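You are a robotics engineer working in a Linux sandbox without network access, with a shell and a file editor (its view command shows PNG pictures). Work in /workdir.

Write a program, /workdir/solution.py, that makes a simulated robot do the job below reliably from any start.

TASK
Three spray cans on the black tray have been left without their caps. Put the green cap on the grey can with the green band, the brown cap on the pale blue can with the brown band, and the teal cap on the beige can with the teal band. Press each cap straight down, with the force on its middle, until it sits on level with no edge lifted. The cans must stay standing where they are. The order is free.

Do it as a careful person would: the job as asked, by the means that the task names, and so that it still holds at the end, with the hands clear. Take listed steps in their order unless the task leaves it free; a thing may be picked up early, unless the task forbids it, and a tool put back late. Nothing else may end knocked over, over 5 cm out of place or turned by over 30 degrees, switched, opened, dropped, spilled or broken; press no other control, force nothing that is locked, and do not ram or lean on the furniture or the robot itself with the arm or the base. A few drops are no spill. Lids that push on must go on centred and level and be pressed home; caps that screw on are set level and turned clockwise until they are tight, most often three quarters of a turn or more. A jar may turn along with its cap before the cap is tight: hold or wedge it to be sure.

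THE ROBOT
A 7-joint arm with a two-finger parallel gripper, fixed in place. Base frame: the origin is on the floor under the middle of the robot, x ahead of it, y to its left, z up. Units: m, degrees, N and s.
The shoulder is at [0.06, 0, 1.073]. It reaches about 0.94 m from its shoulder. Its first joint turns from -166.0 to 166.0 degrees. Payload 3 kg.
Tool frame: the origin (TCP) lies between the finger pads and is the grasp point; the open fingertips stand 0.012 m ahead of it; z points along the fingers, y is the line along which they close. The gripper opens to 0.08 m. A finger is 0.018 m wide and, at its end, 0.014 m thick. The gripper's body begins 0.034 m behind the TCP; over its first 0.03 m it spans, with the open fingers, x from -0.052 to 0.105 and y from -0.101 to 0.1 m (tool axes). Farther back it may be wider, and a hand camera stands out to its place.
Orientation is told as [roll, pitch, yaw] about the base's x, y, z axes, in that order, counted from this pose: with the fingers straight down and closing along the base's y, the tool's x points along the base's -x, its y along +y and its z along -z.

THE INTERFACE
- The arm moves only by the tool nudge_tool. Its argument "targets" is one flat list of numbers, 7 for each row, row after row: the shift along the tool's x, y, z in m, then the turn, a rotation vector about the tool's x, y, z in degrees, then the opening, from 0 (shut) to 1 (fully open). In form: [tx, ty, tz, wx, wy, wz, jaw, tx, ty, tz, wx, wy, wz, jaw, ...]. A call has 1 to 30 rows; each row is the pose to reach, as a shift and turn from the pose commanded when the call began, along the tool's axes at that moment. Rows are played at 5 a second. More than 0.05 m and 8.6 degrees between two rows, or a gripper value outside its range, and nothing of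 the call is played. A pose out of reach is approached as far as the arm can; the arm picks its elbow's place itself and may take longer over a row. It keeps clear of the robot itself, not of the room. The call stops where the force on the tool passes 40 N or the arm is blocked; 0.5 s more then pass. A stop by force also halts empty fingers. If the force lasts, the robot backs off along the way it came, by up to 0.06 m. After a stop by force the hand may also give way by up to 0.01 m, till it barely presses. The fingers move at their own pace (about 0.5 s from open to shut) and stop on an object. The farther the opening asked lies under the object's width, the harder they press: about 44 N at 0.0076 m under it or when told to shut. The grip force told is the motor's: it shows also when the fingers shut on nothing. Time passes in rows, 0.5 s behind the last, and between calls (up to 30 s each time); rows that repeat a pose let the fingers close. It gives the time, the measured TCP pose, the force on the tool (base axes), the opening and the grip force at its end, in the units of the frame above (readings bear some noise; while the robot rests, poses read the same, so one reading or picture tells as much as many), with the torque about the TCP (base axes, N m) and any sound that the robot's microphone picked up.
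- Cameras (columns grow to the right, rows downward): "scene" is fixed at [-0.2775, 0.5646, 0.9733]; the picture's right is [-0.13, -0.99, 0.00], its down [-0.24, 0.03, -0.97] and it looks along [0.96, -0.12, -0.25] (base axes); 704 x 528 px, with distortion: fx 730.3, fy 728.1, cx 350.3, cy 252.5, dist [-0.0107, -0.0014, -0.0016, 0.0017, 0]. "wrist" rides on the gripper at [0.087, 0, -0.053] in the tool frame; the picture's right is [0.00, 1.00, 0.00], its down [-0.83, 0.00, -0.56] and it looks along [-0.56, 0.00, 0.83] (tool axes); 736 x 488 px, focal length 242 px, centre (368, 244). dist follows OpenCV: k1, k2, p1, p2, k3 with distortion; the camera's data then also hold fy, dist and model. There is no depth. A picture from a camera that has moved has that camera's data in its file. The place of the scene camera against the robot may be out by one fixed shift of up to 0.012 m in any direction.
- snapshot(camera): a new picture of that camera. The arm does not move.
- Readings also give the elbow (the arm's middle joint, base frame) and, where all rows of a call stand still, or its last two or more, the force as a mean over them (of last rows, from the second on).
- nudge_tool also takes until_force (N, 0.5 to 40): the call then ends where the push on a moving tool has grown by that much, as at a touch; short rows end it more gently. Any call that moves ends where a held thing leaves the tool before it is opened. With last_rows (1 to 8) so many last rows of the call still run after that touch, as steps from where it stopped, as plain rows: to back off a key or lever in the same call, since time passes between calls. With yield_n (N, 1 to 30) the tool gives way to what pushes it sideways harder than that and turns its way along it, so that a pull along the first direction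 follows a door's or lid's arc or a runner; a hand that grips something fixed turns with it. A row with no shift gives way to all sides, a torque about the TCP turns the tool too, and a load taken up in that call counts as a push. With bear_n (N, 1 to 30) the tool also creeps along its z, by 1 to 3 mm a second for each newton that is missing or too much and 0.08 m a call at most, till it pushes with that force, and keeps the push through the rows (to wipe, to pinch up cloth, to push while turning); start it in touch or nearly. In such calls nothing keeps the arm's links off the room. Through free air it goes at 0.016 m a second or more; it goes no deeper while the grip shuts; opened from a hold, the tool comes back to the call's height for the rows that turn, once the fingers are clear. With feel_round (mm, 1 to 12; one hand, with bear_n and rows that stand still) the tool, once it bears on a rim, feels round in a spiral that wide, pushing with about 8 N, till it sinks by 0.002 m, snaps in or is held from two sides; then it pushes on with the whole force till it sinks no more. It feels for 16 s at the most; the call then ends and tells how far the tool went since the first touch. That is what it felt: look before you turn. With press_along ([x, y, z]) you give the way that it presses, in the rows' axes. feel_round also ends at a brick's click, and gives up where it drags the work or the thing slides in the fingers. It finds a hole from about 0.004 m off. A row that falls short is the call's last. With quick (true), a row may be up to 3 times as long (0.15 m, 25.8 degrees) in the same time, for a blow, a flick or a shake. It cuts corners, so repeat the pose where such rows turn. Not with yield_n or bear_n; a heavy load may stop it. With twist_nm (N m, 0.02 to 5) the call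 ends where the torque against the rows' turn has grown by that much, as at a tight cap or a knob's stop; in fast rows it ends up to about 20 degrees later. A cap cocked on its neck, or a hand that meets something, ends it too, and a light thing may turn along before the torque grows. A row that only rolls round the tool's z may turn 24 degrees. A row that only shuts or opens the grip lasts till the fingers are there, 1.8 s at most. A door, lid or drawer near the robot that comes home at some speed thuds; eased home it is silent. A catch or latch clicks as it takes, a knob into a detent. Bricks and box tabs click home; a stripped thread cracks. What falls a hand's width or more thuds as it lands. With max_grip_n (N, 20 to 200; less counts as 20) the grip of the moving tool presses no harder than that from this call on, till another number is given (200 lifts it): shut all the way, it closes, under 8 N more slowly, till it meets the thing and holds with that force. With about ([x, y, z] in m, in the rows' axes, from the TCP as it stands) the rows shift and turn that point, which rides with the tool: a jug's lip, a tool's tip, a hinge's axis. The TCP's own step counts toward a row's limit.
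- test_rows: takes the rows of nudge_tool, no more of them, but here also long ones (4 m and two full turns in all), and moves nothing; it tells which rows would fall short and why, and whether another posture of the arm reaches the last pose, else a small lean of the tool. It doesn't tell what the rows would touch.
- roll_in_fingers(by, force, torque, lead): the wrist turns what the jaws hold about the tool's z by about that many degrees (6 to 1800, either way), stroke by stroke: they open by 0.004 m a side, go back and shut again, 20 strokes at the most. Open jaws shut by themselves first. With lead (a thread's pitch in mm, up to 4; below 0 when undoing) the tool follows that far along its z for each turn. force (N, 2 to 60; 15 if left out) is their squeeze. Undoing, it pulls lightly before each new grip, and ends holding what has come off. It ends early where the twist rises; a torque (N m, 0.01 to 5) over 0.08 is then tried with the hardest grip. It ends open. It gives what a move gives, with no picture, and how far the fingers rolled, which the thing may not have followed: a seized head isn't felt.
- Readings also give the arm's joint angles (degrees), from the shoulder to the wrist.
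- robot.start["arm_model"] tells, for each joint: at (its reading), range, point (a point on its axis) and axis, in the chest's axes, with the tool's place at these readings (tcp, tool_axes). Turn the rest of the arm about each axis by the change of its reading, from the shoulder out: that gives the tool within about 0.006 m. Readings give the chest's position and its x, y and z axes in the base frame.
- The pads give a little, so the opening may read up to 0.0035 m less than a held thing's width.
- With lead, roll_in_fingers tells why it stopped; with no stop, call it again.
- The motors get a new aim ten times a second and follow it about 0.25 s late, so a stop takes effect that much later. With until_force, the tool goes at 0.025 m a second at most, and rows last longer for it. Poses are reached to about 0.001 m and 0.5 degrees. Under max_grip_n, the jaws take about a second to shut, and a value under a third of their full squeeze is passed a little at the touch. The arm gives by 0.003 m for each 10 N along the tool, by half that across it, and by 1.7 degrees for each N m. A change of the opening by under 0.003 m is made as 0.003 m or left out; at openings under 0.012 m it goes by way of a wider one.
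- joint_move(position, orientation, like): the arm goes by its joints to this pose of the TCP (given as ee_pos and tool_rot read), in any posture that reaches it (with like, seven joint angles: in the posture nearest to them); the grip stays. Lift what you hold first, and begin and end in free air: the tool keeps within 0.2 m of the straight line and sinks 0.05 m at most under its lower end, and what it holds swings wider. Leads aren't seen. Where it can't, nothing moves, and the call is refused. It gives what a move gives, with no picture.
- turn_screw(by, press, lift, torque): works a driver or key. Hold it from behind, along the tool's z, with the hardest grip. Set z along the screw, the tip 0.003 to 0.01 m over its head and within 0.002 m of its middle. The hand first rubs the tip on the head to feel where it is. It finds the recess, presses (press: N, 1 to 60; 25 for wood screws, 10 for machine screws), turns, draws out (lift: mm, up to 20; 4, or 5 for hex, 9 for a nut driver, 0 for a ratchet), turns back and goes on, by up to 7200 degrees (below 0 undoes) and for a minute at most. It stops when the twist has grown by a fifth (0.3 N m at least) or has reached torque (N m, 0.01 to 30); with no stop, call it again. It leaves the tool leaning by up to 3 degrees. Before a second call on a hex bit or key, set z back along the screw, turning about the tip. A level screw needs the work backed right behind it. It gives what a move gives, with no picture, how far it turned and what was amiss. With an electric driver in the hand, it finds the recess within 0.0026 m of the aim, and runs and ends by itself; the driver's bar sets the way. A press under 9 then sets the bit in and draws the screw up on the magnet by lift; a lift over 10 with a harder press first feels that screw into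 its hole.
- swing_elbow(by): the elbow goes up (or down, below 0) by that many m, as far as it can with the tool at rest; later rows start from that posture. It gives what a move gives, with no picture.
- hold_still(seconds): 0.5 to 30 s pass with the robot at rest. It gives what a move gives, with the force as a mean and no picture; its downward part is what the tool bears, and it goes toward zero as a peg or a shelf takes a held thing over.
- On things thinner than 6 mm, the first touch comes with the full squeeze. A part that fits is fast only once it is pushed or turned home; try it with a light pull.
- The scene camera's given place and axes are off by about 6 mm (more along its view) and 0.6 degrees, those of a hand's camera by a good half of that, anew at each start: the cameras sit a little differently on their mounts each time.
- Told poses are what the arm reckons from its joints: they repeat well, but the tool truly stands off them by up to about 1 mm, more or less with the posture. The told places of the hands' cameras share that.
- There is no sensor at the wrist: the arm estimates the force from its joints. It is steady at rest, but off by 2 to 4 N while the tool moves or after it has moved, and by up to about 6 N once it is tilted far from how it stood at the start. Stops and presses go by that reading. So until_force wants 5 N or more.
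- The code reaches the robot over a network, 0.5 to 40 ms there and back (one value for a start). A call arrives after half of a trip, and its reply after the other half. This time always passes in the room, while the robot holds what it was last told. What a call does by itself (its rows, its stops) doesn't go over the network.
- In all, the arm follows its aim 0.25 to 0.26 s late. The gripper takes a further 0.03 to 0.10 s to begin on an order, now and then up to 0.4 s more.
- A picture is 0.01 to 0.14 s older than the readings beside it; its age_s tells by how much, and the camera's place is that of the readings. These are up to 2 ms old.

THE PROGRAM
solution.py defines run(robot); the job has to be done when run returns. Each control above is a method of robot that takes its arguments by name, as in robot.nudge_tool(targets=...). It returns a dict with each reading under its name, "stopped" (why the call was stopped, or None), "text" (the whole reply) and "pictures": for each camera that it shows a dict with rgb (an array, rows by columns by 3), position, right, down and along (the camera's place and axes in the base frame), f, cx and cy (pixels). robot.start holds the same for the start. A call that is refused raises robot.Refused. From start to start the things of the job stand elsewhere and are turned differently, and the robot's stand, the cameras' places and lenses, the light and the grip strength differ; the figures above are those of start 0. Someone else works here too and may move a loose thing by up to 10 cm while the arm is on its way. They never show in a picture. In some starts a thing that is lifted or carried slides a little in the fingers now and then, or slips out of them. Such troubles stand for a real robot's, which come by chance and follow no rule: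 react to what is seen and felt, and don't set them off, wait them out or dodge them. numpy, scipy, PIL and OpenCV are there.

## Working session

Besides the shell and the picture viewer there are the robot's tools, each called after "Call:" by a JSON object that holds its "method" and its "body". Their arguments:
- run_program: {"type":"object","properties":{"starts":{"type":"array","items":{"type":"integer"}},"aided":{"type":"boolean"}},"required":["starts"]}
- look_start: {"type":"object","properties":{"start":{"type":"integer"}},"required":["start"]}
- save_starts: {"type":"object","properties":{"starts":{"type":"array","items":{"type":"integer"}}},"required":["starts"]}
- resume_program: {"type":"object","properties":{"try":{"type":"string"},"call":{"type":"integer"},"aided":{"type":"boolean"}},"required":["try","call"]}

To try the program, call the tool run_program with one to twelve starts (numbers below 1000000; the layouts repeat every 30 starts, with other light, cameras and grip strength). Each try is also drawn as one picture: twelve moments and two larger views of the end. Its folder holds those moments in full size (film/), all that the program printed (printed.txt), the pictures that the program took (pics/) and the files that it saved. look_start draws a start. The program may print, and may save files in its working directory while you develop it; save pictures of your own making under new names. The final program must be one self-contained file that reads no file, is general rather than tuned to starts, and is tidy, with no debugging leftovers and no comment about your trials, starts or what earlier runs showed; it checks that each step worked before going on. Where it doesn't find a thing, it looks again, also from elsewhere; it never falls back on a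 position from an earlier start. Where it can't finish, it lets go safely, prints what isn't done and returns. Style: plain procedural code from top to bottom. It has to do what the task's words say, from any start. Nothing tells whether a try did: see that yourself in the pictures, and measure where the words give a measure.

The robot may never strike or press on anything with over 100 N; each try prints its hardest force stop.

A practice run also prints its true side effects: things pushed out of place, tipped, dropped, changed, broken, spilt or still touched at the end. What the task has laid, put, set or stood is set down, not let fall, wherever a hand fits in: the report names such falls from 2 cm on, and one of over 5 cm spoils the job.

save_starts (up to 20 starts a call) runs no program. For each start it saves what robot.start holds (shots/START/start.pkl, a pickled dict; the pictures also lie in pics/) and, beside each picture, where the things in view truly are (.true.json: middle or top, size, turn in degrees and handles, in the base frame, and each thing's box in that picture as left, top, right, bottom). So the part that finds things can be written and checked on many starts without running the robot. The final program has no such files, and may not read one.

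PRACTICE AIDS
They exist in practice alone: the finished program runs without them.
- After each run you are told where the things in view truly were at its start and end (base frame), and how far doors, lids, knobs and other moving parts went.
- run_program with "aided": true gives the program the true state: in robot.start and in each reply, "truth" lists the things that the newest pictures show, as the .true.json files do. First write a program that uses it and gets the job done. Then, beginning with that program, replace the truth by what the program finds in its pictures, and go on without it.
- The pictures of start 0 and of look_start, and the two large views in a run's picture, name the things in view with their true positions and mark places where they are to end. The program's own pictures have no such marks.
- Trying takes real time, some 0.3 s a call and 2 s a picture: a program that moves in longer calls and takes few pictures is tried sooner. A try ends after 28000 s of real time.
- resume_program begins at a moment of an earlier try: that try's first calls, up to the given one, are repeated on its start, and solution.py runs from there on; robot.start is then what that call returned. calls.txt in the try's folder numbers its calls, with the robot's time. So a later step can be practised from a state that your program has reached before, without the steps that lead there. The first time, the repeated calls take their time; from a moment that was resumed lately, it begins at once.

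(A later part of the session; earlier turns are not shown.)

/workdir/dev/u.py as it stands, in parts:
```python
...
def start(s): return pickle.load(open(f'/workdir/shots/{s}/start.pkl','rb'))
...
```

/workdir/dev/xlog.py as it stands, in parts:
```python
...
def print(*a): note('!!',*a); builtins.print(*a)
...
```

View /workdir/runs/016_start69/film.png

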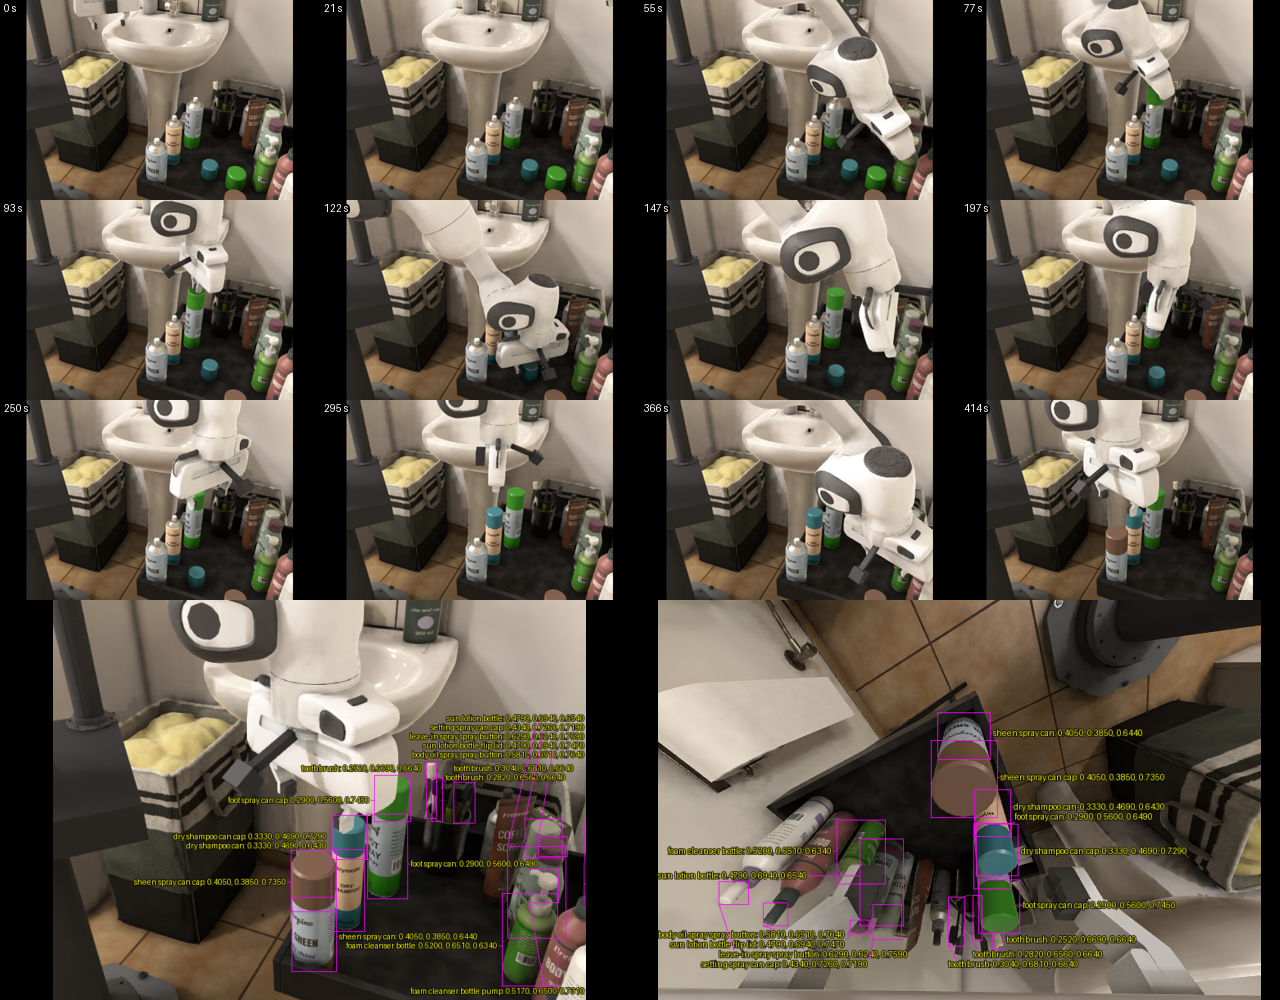

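```bash
cd /workdir; sed -n '74,82p;110,120p' runs/016_start69/calls.txt; cat > solution.py <<'E'
def run(robot):
    print(robot.start['text'][:300])
    robot.hold_still(seconds=2)
E
```

```text
74 118.8 s snapshot
75 122.1 s nudge_tool
76 123.8 s nudge_tool
77 126.0 s nudge_tool
78 126.9 s nudge_tool
79 128.0 s nudge_tool
80 129.5 s nudge_tool
81 135.0 s nudge_tool
82 135.0 s snapshot
110 192.9 s nudge_tool
111 194.5 s nudge_tool
112 196.9 s nudge_tool
113 198.1 s nudge_tool
114 199.2 s nudge_tool
115 200.7 s nudge_tool
116 207.2 s nudge_tool
117 208.8 s nudge_tool
118 208.8 s snapshot
119 212.9 s nudge_tool
120 212.9 s snapshot
```

Call:
{"method": "resume_program", "body": {"try": "runs/016_start69", "call": 79, "aided": true}}

```text
start 69: the program ran to its end; ended at 130 s after 1 calls; force stops 0; side effects: none; picture: runs/017_start69/film.png
truly, at the start (base frame, m): foot spray can middle [0.289, 0.561, 0.649], turned -18.0 degrees; sheen spray can middle [0.405, 0.385, 0.644], turned 21.0 degrees; dry shampoo can middle [0.332, 0.469, 0.643], turned 65.0 degrees; foot spray can button middle [0.289, 0.561, 0.74], slid to -0.0 (shut 0.0, open 0.003); dry shampoo can button middle [0.332, 0.469, 0.727], slid to -0.0 (shut 0.0, open 0.003); sheen spray can button middle [0.405, 0.385, 0.73], slid to -0.0 (shut 0.0, open 0.003); dental floss box middle [0.192, 0.59, 0.583], turned 47.0 degrees; toothbrush middle [0.252, 0.669, 0.664], turned -60.0 degrees; toothbrush middle [0.282, 0.656, 0.664], turned 12.0 degrees
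truly, at the end (base frame, m): foot spray can middle [0.29, 0.56, 0.649], turned -18.0 degrees; sheen spray can middle [0.405, 0.385, 0.644], turned 21.0 degrees; dry shampoo can middle [0.332, 0.469, 0.643], turned 65.0 degrees; foot spray can cap middle [0.29, 0.56, 0.745], turned 44.0 degrees; dry shampoo can button middle [0.332, 0.469, 0.727], slid to -0.0 (shut 0.0, open 0.003); foam cleanser bottle pump middle [0.517, 0.65, 0.731], slid to -0.0 (shut 0.0, open 0.014); sun lotion bottle flip lid middle [0.479, 0.694, 0.747], turned to -0.0 degrees (shut 0.0, open 150.0); sheen spray can button middle [0.405, 0.385, 0.73], slid to -0.0 (shut 0.0, open 0.003); body oil spray spray button middle [0.581, 0.651, 0.764], slid to -0.0 (shut 0.0, open 0.005); setting spray can cap middle [0.434, 0.726, 0.719], turned 5.0 degrees; leave-in spray spray button middle [0.629, 0.624, 0.759], slid to -0.0 (shut 0.0, open 0.005); dry shampoo can cap middle [0.431, 0.494, 0.588], turned 19.0 degrees; toothbrush middle [0.282, 0.656, 0.664], turned 12.0 degrees; sun lotion bottle middle [0.479, 0.694, 0.654], turned -5.0 degrees; toothbrush middle [0.304, 0.681, 0.664], turned 85.0 degrees; face mist bottle spray button middle [0.331, 0.747, 0.724], slid to -0.0 (shut 0.0, open 0.005)
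truly, parts that move: foot spray can button slides from 0 (shut) to 3 (open) mm: -0 at the start, -0 to -0 on the way, -0 at the end; dry shampoo can button slides from 0 (shut) to 3 (open) mm: -0 at the start, -0 to -0 on the way, -0 at the end; sheen spray can button slides from 0 (shut) to 3 (open) mm: -0 at the start, -0 to -0 on the way, -0 at the end; face mist bottle spray button slides from 0 (shut) to 5 (open) mm: -0 at the start, -0 to -0 on the way, -0 at the end; basin tap lever turns from 0 (shut) to 26 (open) degrees: -0 at the start, -0 to -0 on the way, -0 at the end; basin tap heat collar turns from -45 (shut) to 45 (open) degrees: 0 at the start, 0 to 0 on the way, 0 at the end; sun lotion bottle flip lid turns from 0 (shut) to 150 (open) degrees: -0 at the start, -0 to -0 on the way, -0 at the end; foam cleanser bottle pump slides from 0 (shut) to 14 (open) mm: -0 at the start, -0 to -0 on the way, -0 at the end
time_s: 128.0
ee_pos: [0.4274, 0.5416, 0.8509]
tool_rot: [0.0, 0.5, 173.0]
force: [1.3, 0.9, -1.8]
mean force: [1.23, 0.87, -1.77]
torque: [-0.22, 0.21, -0.21]
gripper_width: 0.0
grasp_force: 33.3
joint angles: [31.6, 38.1, 26.7, 102.6, -23.8, 44.7, -102.3]
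elbow: [0.2559, 0.164, 1.276]
joints allow
```

```bash
cd /workdir; ls; ls dev; wc -l dev/m*.py
```

```text
__pycache__
dev
dev_old1
dev_old2
pics
runs
sheet.py
shots
solution.py
start0
br.sh
d.py
e.py
feas.py
feas2.py
head.py
hist.py
inhand.py
k.py
lay.pkl
lay.py
m0.py
m1.py
m2.py
m3.py
m4.py
m5.py
m6.py
m7.py
mk.sh
mkds.py
model.py
old_m5.txt
rp.py
sol.py
t1.py
t10.py
t11.py
t12.py
t13.py
t14.py
t15.py
t16.py
t17.py
t2.py
t20.py
t21.py
t22.py
t23.py
t24.py
t25.py
t26.py
t3.py
t4.py
t5.py
t6.py
t7.py
t8.py
t9.py
tr.sh
u.py
v.py
x1.py
x2.py
x3.py
xhead.py
xlog.py
   74 dev/m0.py
  198 dev/m1.py
  113 dev/m2.py
  157 dev/m3.py
  108 dev/m4.py
  222 dev/m5.py
   89 dev/m6.py
  372 dev/m7.py
   16 dev/mkds.py
   24 dev/model.py
 1373 total
```

```bash
cd /workdir; cat dev/m0.py dev/m1.py dev/m2.py
```

```text
"""Put three spray-can caps on their cans.

The wrist camera surveys the black tray, which gives the places of the caps and cans and a
map of all else that stands there. Each cap is then gripped in a pose that keeps the arm clear
(a cap that cannot be gripped where it stands is first drawn out with a fingertip), set on its
can, pressed home on its middle and checked.

Units are m, degrees and N. A pose is x, y, z, yaw, pitch, roll in the base frame, and the angle of the
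last joint, which settles the arm's posture.
"""
import heapq
from types import SimpleNamespace

import cv2
import numpy as np
from scipy import ndimage, optimize
from scipy.spatial import ConvexHull, KDTree
from scipy.spatial.transform import Rotation

# Caps and cans, by the colour of the cap: their common radius, the cap's height and the
# height of the can's shoulder.
NAMES = ("green", "brown", "teal")
RADIUS = {"green": 0.026, "brown": 0.0275, "teal": 0.023}
CAP_HEIGHT = {"green": 0.052, "brown": 0.052, "teal": 0.045}
SHOULDER = {"green": 0.151, "brown": 0.141, "teal": 0.138}
BEVEL = 0.003
REST = 0.003
FRICTION = 0.42
# Steps that enclose a can's dome and button: shares of its radius, and heights over its shoulder.
CAN_TOP = [(1, -0.001), (0.8, 0.006), (0.62, 0.012), (0.4, 0.035)]
CAN_COLOUR = {"green": "bluish", "brown": "bluish", "teal": "brown"}

# The tray: half its outer depth and width, and its rim.
TRAY_HALF = np.array([0.202, 0.198])
RIM_WIDTH, RIM_HEIGHT = 0.012, 0.052
TALLEST = 0.22
GRID, MAP_MARGIN = 0.003, 0.09

# The robot.
ARM_ROOT = np.array([0.06, 0.0, 1.073])
WRIST_REACH, ELBOW_SWING = 0.717, 35
FINGERS_DOWN = np.diag([-1.0, 1.0, -1.0])
LENS_PLACE = np.array([0.0866, 0.0, -0.0534])
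LENS_AXES = np.array([[0.0, -0.8269, -0.5624], [1.0, 0.0, 0.0], [0.0, -0.5624, 0.8269]])
FULL_OPENING = 0.08

# The room between the arm and the things around it: the least, a fair and an ample one.
LEAST_ROOM, FAIR_ROOM, AMPLE_ROOM = 0.001, 0.005, 0.011
# The jaws' play around a cap, and the range of a grip: yaw from the bearing, pitch, roll, the forearm's
# slant, and the pads' offset and depth.
GRIP_PLAY = 0.01
GRIP_LOW, GRIP_HIGH = (-150, -45, -10, -0.35, -0.005, 0.006), (240, 45, 10, 0.35, 0.005, 0.013)
# The range of a touch: the same up to the slant, then the opening, whose sign tells which finger.
TOUCH_LOW, TOUCH_HIGH = (-150, -45, -45, -0.35, -0.08), (240, 45, 45, 0.35, 0.08)

# Where the camera looks from: back and left from the tray's middle, yaw from its bearing, and pitch.
SEARCH_HEIGHT = 1.04
HIGH_VIEWS = [(-0.13, 0.06, -60, 20), (-0.06, -0.21, 70, 20), (0.06, -0.03, 180, 25)]
LOW_VIEWS = [(0.04, 0.04, 190, 20), (0.1, -0.07, 180, 20), (0.09, -0.18, 160, 25), (-0.01, -0.21, 100, 15),
             (-0.11, -0.16, 45, 10), (-0.2, -0.06, 0, 5), (-0.09, 0.07, -70, 15)]

UP = np.array([0.0, 0.0, 1.0])

arm = SimpleNamespace(robot=None, reading=None, opening=FULL_OPENING, snapped=False)
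camera = SimpleNamespace(error=np.zeros(6), gain=None)
tray = SimpleNamespace(middle=None, yaw=None, floor=None)
scene = SimpleNamespace(caps={}, cans={}, loose=set(), done=set(), held=None, room=None)
random = np.random.default_rng(0)


class Trouble(Exception):
    """A step did not work out."""


# ---------------------------------------------------------------- geometry of the robot

def unit(vectors):
    return vectors / np.maximum(np.linalg.norm(vectors, axis=-1, keepdims=True), 1e-9)


def dot(first, second):
    return np.sum(first * second, axis=-1, keepdims=True)


def heading(degrees):
    """The level unit vector(s) at this angle from the base's x."""
    angle = np.radians(degrees)
    return np.stack([np.cos(angle), np.sin(angle), 0 * angle], -1)


def bearing(points):
    """The direction in which points lie from the arm's root."""
    return np.degrees(np.arctan2(points[..., 1], points[..., 0] - ARM_ROOT[0]))


def nearest_angle(angle, to):
    """The angle, give or take whole turns, that is nearest to another."""
    return to + (angle - to + 180) % 360 - 180


def tool_axes(angles):
    return Rotation.from_euler("ZYX", angles, degrees=True).as_matrix() @ FINGERS_DOWN


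def frame_of(axis):
    """The least turn that brings the upright onto an axis, as a matrix."""
    return Rotation.align_vectors([axis], [UP])[0].as_matrix()


def box(x, y, z):
    return [(a, b, c) for a in np.ravel(x) for b in np.ravel(y) for c in np.ravel(z)]


def ring(radius, z=0.0, count=20):
    return radius * heading(np.arange(count) * 360 / count) + z * UP


def wheel(radius, y):
    return ring(radius, y)[:, [0, 2, 1]]


def skin(pieces, step):
    """Points about a step apart on the surfaces of convex pieces, each given by its corners."""
    points = []
    for corners in map(np.vstack, pieces):
        points.append(corners)
        for a, b, c in corners[ConvexHull(corners).simplices]:
            n = int(1.5 * np.linalg.norm([a - b, b - c, c - a], axis=1).max() / step) + 1
            i, j = np.nonzero(np.add.outer(range(n + 1), range(n + 1)) <= n)
            points.append(a + np.outer(i / n, b - a) + np.outer(j / n, c - a))
    points = np.vstack(points)
    return points[np.unique(np.round(points / step), axis=0, return_index=True)[1]]


# The left finger, from its pad's middle, and the hand, from the TCP, in the tool's axes.
FINGER_PIECES = [
    [box((-0.009, 0.009), (0, 0.014), (0.012, -0.006))],
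    [box((-0.009, 0.009), (0.005, 0.015), -0.006),
     box((-0.0105, 0.0105), (0.008, 0.0264), (-0.027, -0.034))]]
FINGER = skin(FINGER_PIECES, 0.006)
HAND = skin([
    [box((-0.018, 0.018), (-0.094, 0.094), -0.034), box((-0.016, 0.016), (-0.101, 0.1), -0.044),
     box((-0.032, 0.032), (-0.03, 0.03), -0.09), box((-0.024, 0.024), (-0.104, 0.1), -0.09),
     box((-0.022, 0.022), (-0.095, 0.095), -0.102)],
    [box((-0.052, -0.03), (-0.02, 0.02), (-0.04, -0.08))],
    [box(x, (-0.014, 0.014), z)
     for x, z in ((0.07, -0.058), (0.092, -0.043), (0.106, -0.063), (0.084, -0.078))],
    [box(0.02, (-0.005, 0.005), (-0.086, -0.097)), box(0.08, (-0.005, 0.005), (-0.06, -0.071))],
    [ring(0.044, -0.1), ring(0.044, -0.155), box((-0.03, 0.03), (-0.092, -0.05), (-0.102, -0.125))],
    [box((-0.012, 0.012), (0.04, 0.101), (-0.1, -0.127))]], 0.009)
# The wrist and the forearm's end, from the wrist's middle; y is the sixth joint's axis.
WRIST = skin([[wheel(0.05, 0.044), wheel(0.05, -0.04), wheel(0.04, -0.056),
               ring(0.044, 0.051) + (0.088, 0, 0), ring(0.044, -0.06) + (0.088, 0, 0)]], 0.014)
FOREARM = skin([[wheel(0.052, 0.045), wheel(0.053, 0.1), wheel(0.04, 0.128)],
                [wheel(0.05, 0.06), wheel(0.04, 0.12), box(-0.14, (0.06, 0.11), (-0.03, 0.03))]], 0.014)


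def make_poses(places, axes, slant=0.0):
    """Poses for the tool's places and axes, whose last joint suits a forearm that slants so much to the side."""
    line = unit(places - 0.207 * axes[:, :, 2] - ARM_ROOT)
    side = unit(np.cross(UP, line))
    x, y, _ = np.einsum("ni,nij->jn", line - 0.5 * np.cross(line, side) + slant * side, axes)
    last = nearest_angle(np.degrees(np.arctan2(y, -x)), -45)
    yaw, pitch, roll = np.degrees([np.arctan2(-axes[:, 1, 0], -axes[:, 0, 0]), np.arcsin(axes[:, 2, 0].clip(-1, 1)),
                                   np.arctan2(axes[:, 2, 1], -axes[:, 2, 2])])
    return np.c_[places, nearest_angle(yaw, bearing(places) - last), pitch, roll, last]


def posture(poses):
    """How the arm stands in poses; swing is the elbow's turn from upright, 180 where it cannot stand so."""
    axes, last = tool_axes(poses[:, 3:6]), np.radians(poses[:, 6:])
    along = axes[:, :, 2]
    outward = np.sin(last) * axes[:, :, 1] - np.cos(last) * axes[:, :, 0]
    hinge = np.cross(outward, along)
    wrist = poses[:, :3] - 0.207 * along - 0.088 * outward

    stretch = np.linalg.norm(wrist - ARM_ROOT, axis=1, keepdims=True)
    line = (wrist - ARM_ROOT) / stretch
    side = unit(np.cross(UP, line))
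    over = np.cross(line, side)
    upper, lower = (np.arccos(np.clip((near ** 2 + stretch ** 2 - far ** 2) / (2 * near * stretch), -1, 1)) + kink
                    for near, far, kink in ((0.3266, 0.3928, 0.2554), (0.3928, 0.3266, 0.2116)))
    sine = dot(line, hinge) / np.tan(lower) / np.hypot(dot(over, hinge), dot(side, hinge))
    swing = np.arcsin(np.clip(sine, -1, 1)) - np.arctan2(dot(over, hinge), dot(side, hinge))
    bulge = np.cos(swing) * over + np.sin(swing) * side
    return SimpleNamespace(
        axes=axes, outward=outward, hinge=hinge, wrist=wrist, stretch=stretch[:, 0],
        upper_arm=line * np.cos(upper) + bulge * np.sin(upper), elbow_axis=np.cross(bulge, line),
        forearm=line * np.cos(lower) - bulge * np.sin(lower),
        swing=np.where(abs(sine) < 0.9, abs(np.degrees(swing)), 180)[:, 0])


def joint_axes(links):
    return np.stack([UP + 0 * links.hinge, unit(np.cross(UP, links.upper_arm)), links.upper_arm,
                     links.elbow_axis, links.forearm, links.hinge, links.axes[:, :, 2]], 1)


def joint_angles(pose):
    axes = joint_axes(posture(pose[None]))[0]
    before, after = np.vstack([(0, 1, 0), axes[:5]]), axes[1:]
    return np.r_[np.degrees(np.arctan2(dot(np.cross(before, after), axes[:6]), dot(before, after)))[:, 0], pose[6]]


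def shifted(poses, ways, parts=1):
    """The poses after straight shifts, which the arm makes with the least motion of its joints."""
    for _ in range(parts):
        links = posture(poses)
        axes, root = joint_axes(links), ARM_ROOT + 0 * links.wrist
        elbow = root + 0.316 * links.upper_arm + 0.0825 * np.cross(links.elbow_axis, links.upper_arm)
        points = np.stack([root, root, root, elbow, links.wrist, links.wrist, poses[:, :3]], 1)
        rates = np.dstack([np.cross(axes, poses[:, None, :3] - points), axes])
        last = np.linalg.solve(rates.transpose(0, 2, 1) @ rates + 1e-6 * np.eye(6), rates[:, 6, :, None])[:, :3, 0]
        poses = poses + np.c_[ways + 0 * last, 0 * last, np.degrees(dot(last, ways))] / parts
    return poses


def within_reach(place, angles):
    """The pose at a place, drawn in towards the robot as far as the arm needs."""
    poses = make_poses(place[None], tool_axes(angles)[None])
    while posture(poses).stretch > WRIST_REACH:
        poses[0, :3] += 0.002 * unit((ARM_ROOT - place) * (1, 1, 0.1))
    return poses[0]


# ---------------------------------------------------------------- moving

def pose_now():
    """The measured pose, its yaw counted as the last joint turns."""
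    place, last = np.array(arm.reading["ee_pos"], float), arm.reading["joint angles"][6]
    roll, pitch, yaw = arm.reading["tool_rot"]
    return np.r_[place, nearest_angle(yaw, bearing(place) - last), pitch, roll, last]


def play(rows, **options):
    """Play rows of shifts and turns; returns why they were stopped, or None."""
    jaw = arm.opening / FULL_OPENING
    targets = [float(value) for row in rows for value in (*row, jaw)]
    arm.reading = arm.robot.nudge_tool(targets=targets, **options)
    arm.snapped |= "snap" in arm.reading["text"].partition("heard:")[2].partition("\n")[0]
    return arm.reading["stopped"]


def move(goal, step=0.035, **options):
    """Go straight to a pose, from a pose in free air; returns why it was stopped, or None."""
    start, goal = pose_now()[:6], goal[:6]
    count = int(max(np.linalg.norm((goal - start)[:3]) / step, abs(goal - start)[3:].sum() / 7.5)) + 1
    poses = np.linspace(start, goal, count + 1)[1:]
    for pose in poses[:-1]:
        pose[:3] = within_reach(pose[:3], pose[3:])[:3]
    for first in range(0, count, 30):
        start = pose_now()
        back = tool_axes(start[3:6]).T
        rows = [[*back @ (pose[:3] - start[:3]),
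                 *Rotation.from_matrix(back @ tool_axes(pose[3:])).as_rotvec(degrees=True)]
                for pose in poses[first:first + 30]]
        stopped = play(rows, **options)
        if stopped:
            return stopped


def shift(way, step=0.02, **options):
    """Shift the tool's aim along the base's axes; returns why it was stopped, or None."""
    way = tool_axes(pose_now()[3:6]).T @ way
    count = min(int(np.linalg.norm(way) / step) + 1, 30)
    return play([[*way * (row + 1) / count, 0, 0, 0] for row in range(count)], **options)


def set_jaws(opening, **options):
    arm.opening = min(opening, FULL_OPENING)
    return play(np.zeros((3, 6)), **options)


# ---------------------------------------------------------------- pictures

def lens_pose(view, error=None):
    """Place and axes of the camera for a view, corrected for how it sits on its mount."""
    error = camera.error if error is None else error
    axes = view.axes @ LENS_AXES @ Rotation.from_rotvec(error[3:]).as_matrix()
    return view.place + view.axes @ (LENS_PLACE + error[:3]), axes


def project(view, points, error=None):
    """Column and row at which points show in a view."""
    place, axes = lens_pose(view, error)
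    local = (points - place) @ axes
    return view.centre + view.focal * local[..., :2] / np.maximum(local[..., 2:], 1e-3)


def paint(mask, view, points, margin=0):
    """Mark the convex outline of points in a mask, with a margin in pixels."""
    outline = cv2.convexHull(np.clip(project(view, points), -5000, 5000).round().astype(np.int32))
    cv2.fillConvexPoly(mask, outline, 1)
    if margin:
        cv2.polylines(mask, [outline], True, 1, 2 * margin)


def read(layer, pixels):
    """A layer's values at pixels of any array shape; zero outside of the picture."""
    flat = np.float32(pixels).reshape(-1, 2)
    padded = np.resize(flat, (len(flat) // 1024 + 1, 1024, 2))
    values = cv2.remap(layer, padded, None, cv2.INTER_LINEAR)
    return values.reshape(-1, *layer.shape[2:])[:len(flat)].reshape(pixels.shape[:-1] + layer.shape[2:])


def soft(value, low, high):
    """A ramp from 0 at low to 1 at high."""
    return np.clip((value - low) / (high - low), 0, 1)


def make_view(picture, opening):
    """A picture with the tool's pose, the part that the hand leaves open, and its colour layers."""
    axes = np.array([picture["right"], picture["down"], picture["along"]], float).T @ LENS_AXES.T
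    axes = Rotation.from_matrix(axes).as_matrix()
    view = SimpleNamespace(axes=axes, place=picture["position"] - axes @ LENS_PLACE,
                           focal=picture["f"], centre=np.array([picture["cx"], picture["cy"]]))
    rgb = np.float32(picture["rgb"])
    if camera.gain is None:
        white = np.median(rgb[-30:].reshape(-1, 3), axis=0)
        camera.gain = np.float32(white[1] / white)
    view.rgb = cv2.GaussianBlur(rgb * camera.gain, (0, 0), 0.7)

    hidden = np.zeros(rgb.shape[:2], np.uint8)
    hidden[-75:] = 1
    for piece in FINGER_PIECES:
        for side in (1, -1):
            corners = (np.vstack(piece) + (0, opening / 2, 0)) * (1, side, 1)
            paint(hidden, view, view.place + corners @ axes.T, margin=16)
    view.open = np.float32(1 - hidden)
    red, green, blue = cv2.split(view.rgb)
    view.value = view.rgb.max(2)
    view.lit = soft(view.value, 30, 50)
    scale = view.value + 10
    view.green = soft((green - np.maximum(red, blue)) / scale, 0.2, 0.35)
    view.teal = soft((np.minimum(green, blue) - red) / scale, 0.16, 0.28)
    view.brown = (soft(np.minimum(red - blue, 2.5 * (red - green)) / scale, 0.13, 0.22)
                  * soft((red - green) / scale, 0.35, 0.27))
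    view.bluish = view.lit * soft((blue - red) / scale, -0.02, 0.05) * soft((green - blue) / scale, 0.06, 0.0)
    return view


def look():
    picture = arm.robot.snapshot(camera="wrist")["pictures"]["wrist"]
    return make_view(picture, arm.reading["gripper_width"])


def vote(views, layers, points, prior=0.0):
    """The mean product of layers over the views that see the points; prior where none does."""
    total, weight = 0.5 * prior, 0.5
    for view in views:
        pixels = project(view, points)
        seen = read(view.open, pixels)
        total = total + seen * np.prod([read(getattr(view, layer), pixels) for layer in layers], 0)
        weight = weight + seen
    return total / weight


# ---------------------------------------------------------------- finding the tray

def tray_axes(yaw=None):
    """Rows: towards the tray's back, to its left, and up."""
    yaw = tray.yaw if yaw is None else yaw
    return np.array([heading(yaw), heading(yaw + 90), UP])


def find_tray(views):
    """Match the tray's dark outline to the views; returns how well it matches, from 0 to 1."""
    step = 0.01
    x, y = np.mgrid[-0.3:1.2:step, -1.1:1.2:step]
    patch = np.stack(np.mgrid[-33:34, -33:34], -1) * step
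    best = 0
    for floor in np.arange(0.45, 0.72, 0.015):
        points = np.stack([x, y, np.full_like(x, floor + RIM_HEIGHT)], -1)
        dark = 1 - vote(views, ["lit"], points, prior=0.6)
        for yaw in np.arange(0.0, 90.0, 3.0):
            beyond = (abs(patch @ tray_axes(yaw)[:2, :2].T) - TRAY_HALF).max(-1)
            inner, outer = (beyond < 0) & (beyond > -0.03), (beyond > 0) & (beyond < 0.03)
            match = cv2.filter2D(dark, -1, inner / inner.sum() - outer / outer.sum())
            peak = np.unravel_index(match.argmax(), match.shape)
            if match[peak] > best:
                best, tray.floor = match[peak], floor
                tray.middle = np.array([x[peak], y[peak], 0])
                tray.yaw = yaw + 90 * np.round((bearing(tray.middle) - yaw) / 90)
    return best
```

```bash
cd /workdir; cat dev/m7.py
```

```text
# ---------------------------------------------------------------- surveying

def must(stopped):
    """A move that was to run to its end."""
    if stopped:
        raise Trouble(stopped)


def safe_height():
    return tray.floor + TALLEST + 0.065


def rise():
    """Go straight up till hand and cap are above all things on the tray."""
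    missing = safe_height() - pose_now()[2]
    if missing > 0.005:
        must(shift(missing * UP, step=0.03))


def view_from(back, left, yaw, pitch, height):
    """Look with the camera over a place, which is told from the tray's middle along its axes."""
    angles = (bearing(tray.middle) + yaw, pitch, 0)
    place = tray.middle + (back, left, 0) @ tray_axes() - tool_axes(angles) @ LENS_PLACE
    must(move(within_reach(np.r_[place[:2], height], angles)))
    return hide_held_cap(look())


def search_tray():
    """Look round from high up till the tray is found roughly; returns the views of it."""
    must(shift(max(SEARCH_HEIGHT - pose_now()[2], 0) * UP, step=0.03))
    for bearings in ((50, 15), (-20, -55), (85, 120)):
        views = []
        for angle in bearings:
            must(move(np.r_[(ARM_ROOT + 0.45 * heading(angle))[:2], SEARCH_HEIGHT, angle, 5, 0]))
            views.append(look())
        if find_tray(views) > 0.12:
            views += [view_from(*spot, SEARCH_HEIGHT - 0.04) for spot in HIGH_VIEWS]
            if find_tray(views) > 0.2:
                return views
    tray.middle = None
    raise Trouble("the black tray was not found")


def seat_of(name):
    """The middle of a cap that rests on its can."""
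    return scene.cans[name] + (tray.floor + SHOULDER[name] + REST + CAP_HEIGHT[name] / 2) * UP


def take_stock(views):
    """Renew, from views all round, all that is known of the things on the tray."""
    first, rim = scene.room is None, (rim_outline, None, tray.middle)
    if first:
        fit_outlines(views, [rim], calibrate=True, windows=(14, 8, 4))
    scene.caps, scene.cans, scene.loose, things = {}, {}, set(), [rim]
    for name in NAMES:
        place, score = best_place(can_score(views, name), RADIUS[name])
        if score < 0.25:
            continue
        scene.cans[name] = place
        things.append((can_outline, name, place))
        if name in scene.done or (scene.held and scene.held.name == name):
            continue
        place, score = best_place(cap_score(views, name), RADIUS[name])
        if vote(views, [name, "lit"], seat_of(name) + ring(0.01, CAP_HEIGHT[name] / 3)).mean() > 0.7:
            scene.loose.add(name)
        elif score > 0.5:
            scene.caps[name] = SimpleNamespace(middle=place, axis=UP)
            things.append((cap_outline, name, place))
    if not scene.cans:
        raise Trouble("no can was found")
    fit_outlines(views, things, calibrate=first, windows=(6, 3, 2))
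    for name, cap in scene.caps.items():
        cap.middle[2] = tray.floor + CAP_HEIGHT[name] / 2
    scene.room = room_around(map_heights(views))


def survey():
    """Look at the tray from all round, each time from slightly other places."""
    if scene.room is None:
        jitter, views = np.zeros(4), search_tray()
    else:
        rise()
        jitter = random.uniform(-1, 1, 4) * (0.025, 0.025, 10, 0)
        views = [view_from(*spot + jitter, safe_height() + 0.15) for spot in HIGH_VIEWS]
    take_stock(views + [view_from(*spot + jitter, safe_height()) for spot in LOW_VIEWS])


def measure_held_cap(view):
    """Find how the cap sits in the hand."""
    held = scene.held
    if arm.reading["gripper_width"] < RADIUS[held.name]:
        raise Trouble(f"the {held.name} cap has left the hand")
    guess = ([view], held.name, view.place + view.axes @ (held.middle * (1, 0, 1)), view.axes @ held.axis, view.axes)
    middle, axis, quality = fit_cap(*guess, (0.012, 0.003, 0.012), (8, 20, 0))
    if quality < 0.38:
        wide = fit_cap(*guess, (0.03, 0.003, 0.03), (0, 80, 0))
        if wide[2] > quality + 0.03:
            middle, axis, quality = wide
    if quality < 0.25:
        raise Trouble(f"the {held.name} cap is not seen well in the hand")
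    held.middle, held.axis = (middle - view.place) @ view.axes, axis @ view.axes


def check_places(view):
    """No known cap or can may be missing from a view, and nothing may stand where the floor was free."""
    floor = tray_grid(-RIM_WIDTH) + tray.floor * UP
    pixels, rays = project(view, floor), np.linspace(floor, lens_pose(view)[0], 50)
    free = at_points(room_with(scene.caps, scene.done | scene.loose), rays).min(0) > 0.008
    free &= read(view.open, pixels) > 0.99
    level = np.median(read(view.value, pixels)[free]) if free.any() else 0
    coloured = np.ptp(view.rgb, axis=2) > 8 + 0.16 * view.value
    foreign = np.float32(coloured | (view.value > 45 + 2 * level))
    for name in scene.loose:
        foreign *= getattr(view, name) < 0.5
    if ndimage.binary_opening(free & (read(foreign, pixels) > 0.9), disc_of(0.009)).any():
        raise Trouble("something has been moved on the tray")

    things = [(f"{name} cap", cap.middle + ring(0.5 * RADIUS[name], 0.012)) for name, cap in scene.caps.items()]
    things += [(f"can for the {name} cap", place + ring(0.6 * RADIUS[name], tray.floor + SHOULDER[name] - 0.02))
               for name, place in scene.cans.items()]
    bare = np.float32((view.value < 15 + 1.3 * level) & (np.ptp(view.rgb, axis=2) < 4 + 0.1 * view.value))
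    for label, points in things:
        pixels = project(view, points)
        seen = read(view.open, pixels) > 0.99
        if seen.mean() > 0.5 and read(bare, pixels)[seen].mean() > 0.5:
            raise Trouble(f"the {label} is no longer in its place")


def checked_look():
    """A new view, which has to agree with what is known."""
    view = look()
    if scene.held:
        measure_held_cap(view)
    check_places(hide_held_cap(view))
    return view


# ---------------------------------------------------------------- taking a cap

def hover(pose):
    """Go over all things to above a pose, into the posture from which the arm comes down into it."""
    top = shifted(pose[None], max(safe_height() - pose[2], 0) * UP, parts=10)[0]
    rise()
    must(move(top))
    if abs(pose_now()[6] - top[6]) > 1:
        arm.reading = arm.robot.joint_move(position=top[:3].tolist(), orientation=top[5:2:-1].tolist(),
                                           like=joint_angles(top).tolist())
        must(arm.reading["stopped"])


def find_loose_cap(view, name):
    """Measure anew a cap that stands near its known place; returns how far it is from there."""
    cap = scene.caps[name]
    middle, _, quality = fit_cap([view], name, cap.middle, cap.axis, np.eye(3), (0.025, 0.025, 0), (0, 0, 0))
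    if quality < 0.15:
        raise Trouble(f"the {name} cap is not where it was expected")
    way, cap.middle = middle - cap.middle, middle
    return np.linalg.norm(way)


def approach(step, stop):
    """Come down, with checks on the way, to a height above a step's pose; returns the rest of the way."""
    name = step.name
    hover(step.pose)
    set_jaws(step.opening)
    for height in (0.13, stop):
        if pose_now()[2] > step.pose[2] + height:
            checked_look()
            must(move(step.pose + height * np.eye(7)[2], until_force=8))
    view = checked_look()
    if find_loose_cap(view, name) > 0.006:
        raise Trouble(f"the {name} cap has moved")
    rest = step.pose[:3] + scene.caps[name].middle - step.middle - view.place
    poses = shifted(np.r_[view.place, step.pose[3:6], pose_now()[6]][None], rest, parts=2)
    if step.way is not None:
        poses = np.vstack([poses, shifted(poses, step.way, parts=4)])
    others = {other: cap for other, cap in scene.caps.items() if other != name}
    room = clearance(room_with(others, scene.done | scene.loose), poses, step.opening, limits=False).min()
    if room < LEAST_ROOM - 0.002:
        raise Trouble(f"there is too little room at the {name} cap")
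    return rest


def drag(step):
    """Slide a cap over the tray with a fingertip on its top."""
    must(shift(approach(step, 0.03) + 0.007 * UP, until_force=8))
    if not shift(-0.014 * UP, step=0.002, until_force=5):
        raise Trouble(f"the finger did not meet the {step.name} cap")
    must(shift(-0.002 * UP))
    stopped = shift(step.way, step=0.004, until_force=10)
    must(shift(0.04 * UP) or stopped)
    scene.caps[step.name].middle = scene.caps[step.name].middle + step.way
    find_loose_cap(look(), step.name)


def pick(step):
    """Grip a cap and lift it."""
    name = step.name
    must(shift(approach(step, 0.04), step=0.005, until_force=8))
    set_jaws(0, max_grip_n=20)
    if abs(arm.reading["gripper_width"] - 2 * RADIUS[name]) > 0.006:
        set_jaws(step.opening)
        raise Trouble(f"the jaws did not close on the {name} cap")
    axes = tool_axes(step.pose[3:6])
    del scene.caps[name]
    scene.held = SimpleNamespace(name=name, middle=(step.middle - step.pose[:3]) @ axes * (1, 0, 1),
                                 axis=unit(step.axis @ axes * (1, 0.5, 1)))
    arm.snapped = False
    rise()


# ---------------------------------------------------------------- putting a cap on

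def roomiest(poses, opening, capped):
    """Of some poses, one with room enough, little lean and a yaw near the present one."""
    rooms = clearance(room_with(scene.caps, capped), poses, opening)
    best = np.argmin(risk(rooms - 0.004) + 0.002 * abs(poses[:, 3] - pose_now()[3]) + 0.1 * abs(poses[:, 4]))
    if rooms[best] < LEAST_ROOM:
        raise Trouble("there is no room over the can")
    return poses[best]


def setting_pose():
    """The pose in which the held cap rests level on its can."""
    held = scene.held
    level = frame_of(tool_axes(pose_now()[3:6]) @ held.axis).T @ tool_axes(pose_now()[3:6])
    axes = Rotation.from_rotvec(np.outer(np.arange(0, 360, 5), UP), degrees=True).as_matrix() @ level
    return roomiest(make_poses(seat_of(held.name) - axes @ held.middle, axes), 2 * RADIUS[held.name] + GRIP_PLAY,
                    scene.done | scene.loose)


def confirm_can(view, name):
    """Check that a can's outline is where it should be."""
    place = scene.cans[name].copy()
    share = fit_outlines([view], [(can_outline, name, place)], windows=(12, 4, 2))[0]
    if share > 0.2 and np.linalg.norm(place - scene.cans[name]) > 0.006:
        raise Trouble(f"the can for the {name} cap has moved")


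def set_on_can():
    """Carry the held cap over its can, lower it till it rests there and let go."""
    name = scene.held.name
    checked_look()
    hover(setting_pose())
    confirm_can(checked_look(), name)
    for _ in range(4):
        pose = setting_pose()
        if abs(pose[3] - pose_now()[3]) > 3:
            hover(pose)
        must(move(pose + 0.045 * np.eye(7)[2], step=0.015))
        view = checked_look()
        rest = seat_of(name) - view.place - view.axes @ scene.held.middle
        if np.linalg.norm(rest[:2]) < 0.005 and (view.axes @ scene.held.axis)[2] > np.cos(np.radians(4)):
            break
    else:
        raise Trouble(f"the {name} cap does not stay put in the hand")
    # The cap passes the things next to the can on the side that has the most room.
    asides = np.vstack([ring(0.007), np.zeros(3)])
    rooms = at_points(scene.room, seat_of(name) + asides) - RADIUS[name]
    aside = asides[np.argmax(np.minimum(rooms, 0.015) - 0.1 * np.linalg.norm(asides, axis=1))]
    must(shift(rest * (1, 1, 0) + aside))
    must(shift((rest[2] + 0.018) * UP, step=0.004, until_force=5))
    must(shift(-aside, step=0.004))
    shift(-0.019 * UP, step=0.004, until_force=5)
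    if pose_now()[2] > view.place[2] + rest[2] + 0.008:
        raise Trouble(f"the {name} cap did not reach its seat")
    set_jaws(2 * RADIUS[name] + GRIP_PLAY)
    scene.held = None
    scene.loose.add(name)
    must(shift(0.045 * UP))


def find_cap_on_can(name):
    """Measure a cap that sits on its can; returns it, whether it is level and centred, and the view."""
    view = checked_look()
    middle, axis, quality = fit_cap([view], name, seat_of(name), UP, np.eye(3), (0.018, 0.018, 0.01), (35, 35, 0))
    if quality < 0.28:
        raise Trouble(f"the {name} cap is not seen on its can")
    level = axis[2] > np.cos(np.radians(7)) and np.linalg.norm((middle - seat_of(name))[:2]) < 0.005
    return SimpleNamespace(middle=middle, axis=axis), level, view


def push_home():
    """From a touch, press down in small steps till the snap, and let off again the same way."""
    touch, way, beyond = pose_now()[:3], np.zeros(3), 0
    for _ in range(30):
        step = -0.0015 * UP - 0.4 * (pose_now()[:3] - touch) * (1, 1, 0)
        if shift(step):
            return
        way, beyond = way + step, beyond + arm.snapped
        if beyond > 2 or arm.reading["force"][2] > 36:
            break
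    must(shift(-way, step=0.004))


def press(name):
    """Press a cap home with the shut fingertips on the middle of its top, or note that it sits askew."""
    top = seat_of(name) + CAP_HEIGHT[name] / 2 * UP
    yaws, leans = np.meshgrid(pose_now()[3] - bearing(top) + np.arange(0, 360, 10), np.arange(-18, 19, 6))
    values = np.c_[yaws.ravel(), leans.ravel(), np.zeros((yaws.size, 3))]
    pose = roomiest(touch_poses(top, values), 0, scene.done | scene.loose - {name})
    if abs(pose[3] - pose_now()[3]) > 3 or np.linalg.norm((pose - pose_now())[:2]) > 0.03:
        hover(pose)
    must(move(pose + 0.04 * np.eye(7)[2], step=0.015))
    cap, level, view = find_cap_on_can(name)
    if not level:
        scene.loose.remove(name)
        scene.caps[name] = cap
        return
    set_jaws(0)
    must(shift(pose[:3] + (cap.middle - seat_of(name)) * (0.5, 0.5, 0) + 0.01 * UP - view.place, until_force=8))
    if not shift(-0.018 * UP, step=0.002, until_force=5):
        raise Trouble(f"the fingers did not meet the {name} cap")
    push_home()
    must(shift(0.04 * UP))
    set_jaws(FULL_OPENING)
    if not (arm.snapped and find_cap_on_can(name)[1]):
        raise Trouble(f"the {name} cap did not go home")
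    scene.loose.remove(name)
    scene.done.add(name)


# ---------------------------------------------------------------- the job

def work():
    """Put on all caps that the last survey found."""
    plan, half_blind = [], bool(scene.held)
    for _ in range(40):
        if scene.held:
            if scene.held.name not in scene.cans:
                raise Trouble(f"the can for the {scene.held.name} cap was not found")
            set_on_can()
        elif scene.loose:
            press(min(scene.loose))
        elif scene.caps and not half_blind:
            if not plan or set(scene.caps) != {step.name for step in plan} or np.linalg.norm(
                    scene.caps[plan[0].name].middle - plan[0].middle) > 0.004:
                plan = plan_steps()
            if not plan:
                raise Trouble("no cap can be reached")
            step = plan.pop(0)
            (pick if step.way is None else drag)(step)
        else:
            return


def back_off():
    """Rise from wherever a step ended, and find out whether the hand still holds its cap."""
    for _ in range(3):
        if tray.middle is not None and pose_now()[2] < safe_height() - 0.005:
            shift((safe_height() - pose_now()[2]) * UP)
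    play(np.zeros((3, 6)))
    if arm.reading["gripper_width"] < 0.03:
        scene.held = None
    if not scene.held:
        set_jaws(FULL_OPENING)


def run(robot):
    arm.robot, arm.reading = robot, robot.start
    for _ in range(7):
        try:
            survey()
            work()
        except (Trouble, robot.Refused) as trouble:
            print("Looking again:", trouble)
        back_off()
        if len(scene.done) == len(NAMES):
            return
    for name in NAMES:
        if name not in scene.done:
            print(f"Not done: the {name} cap is not pressed onto its can.")
```

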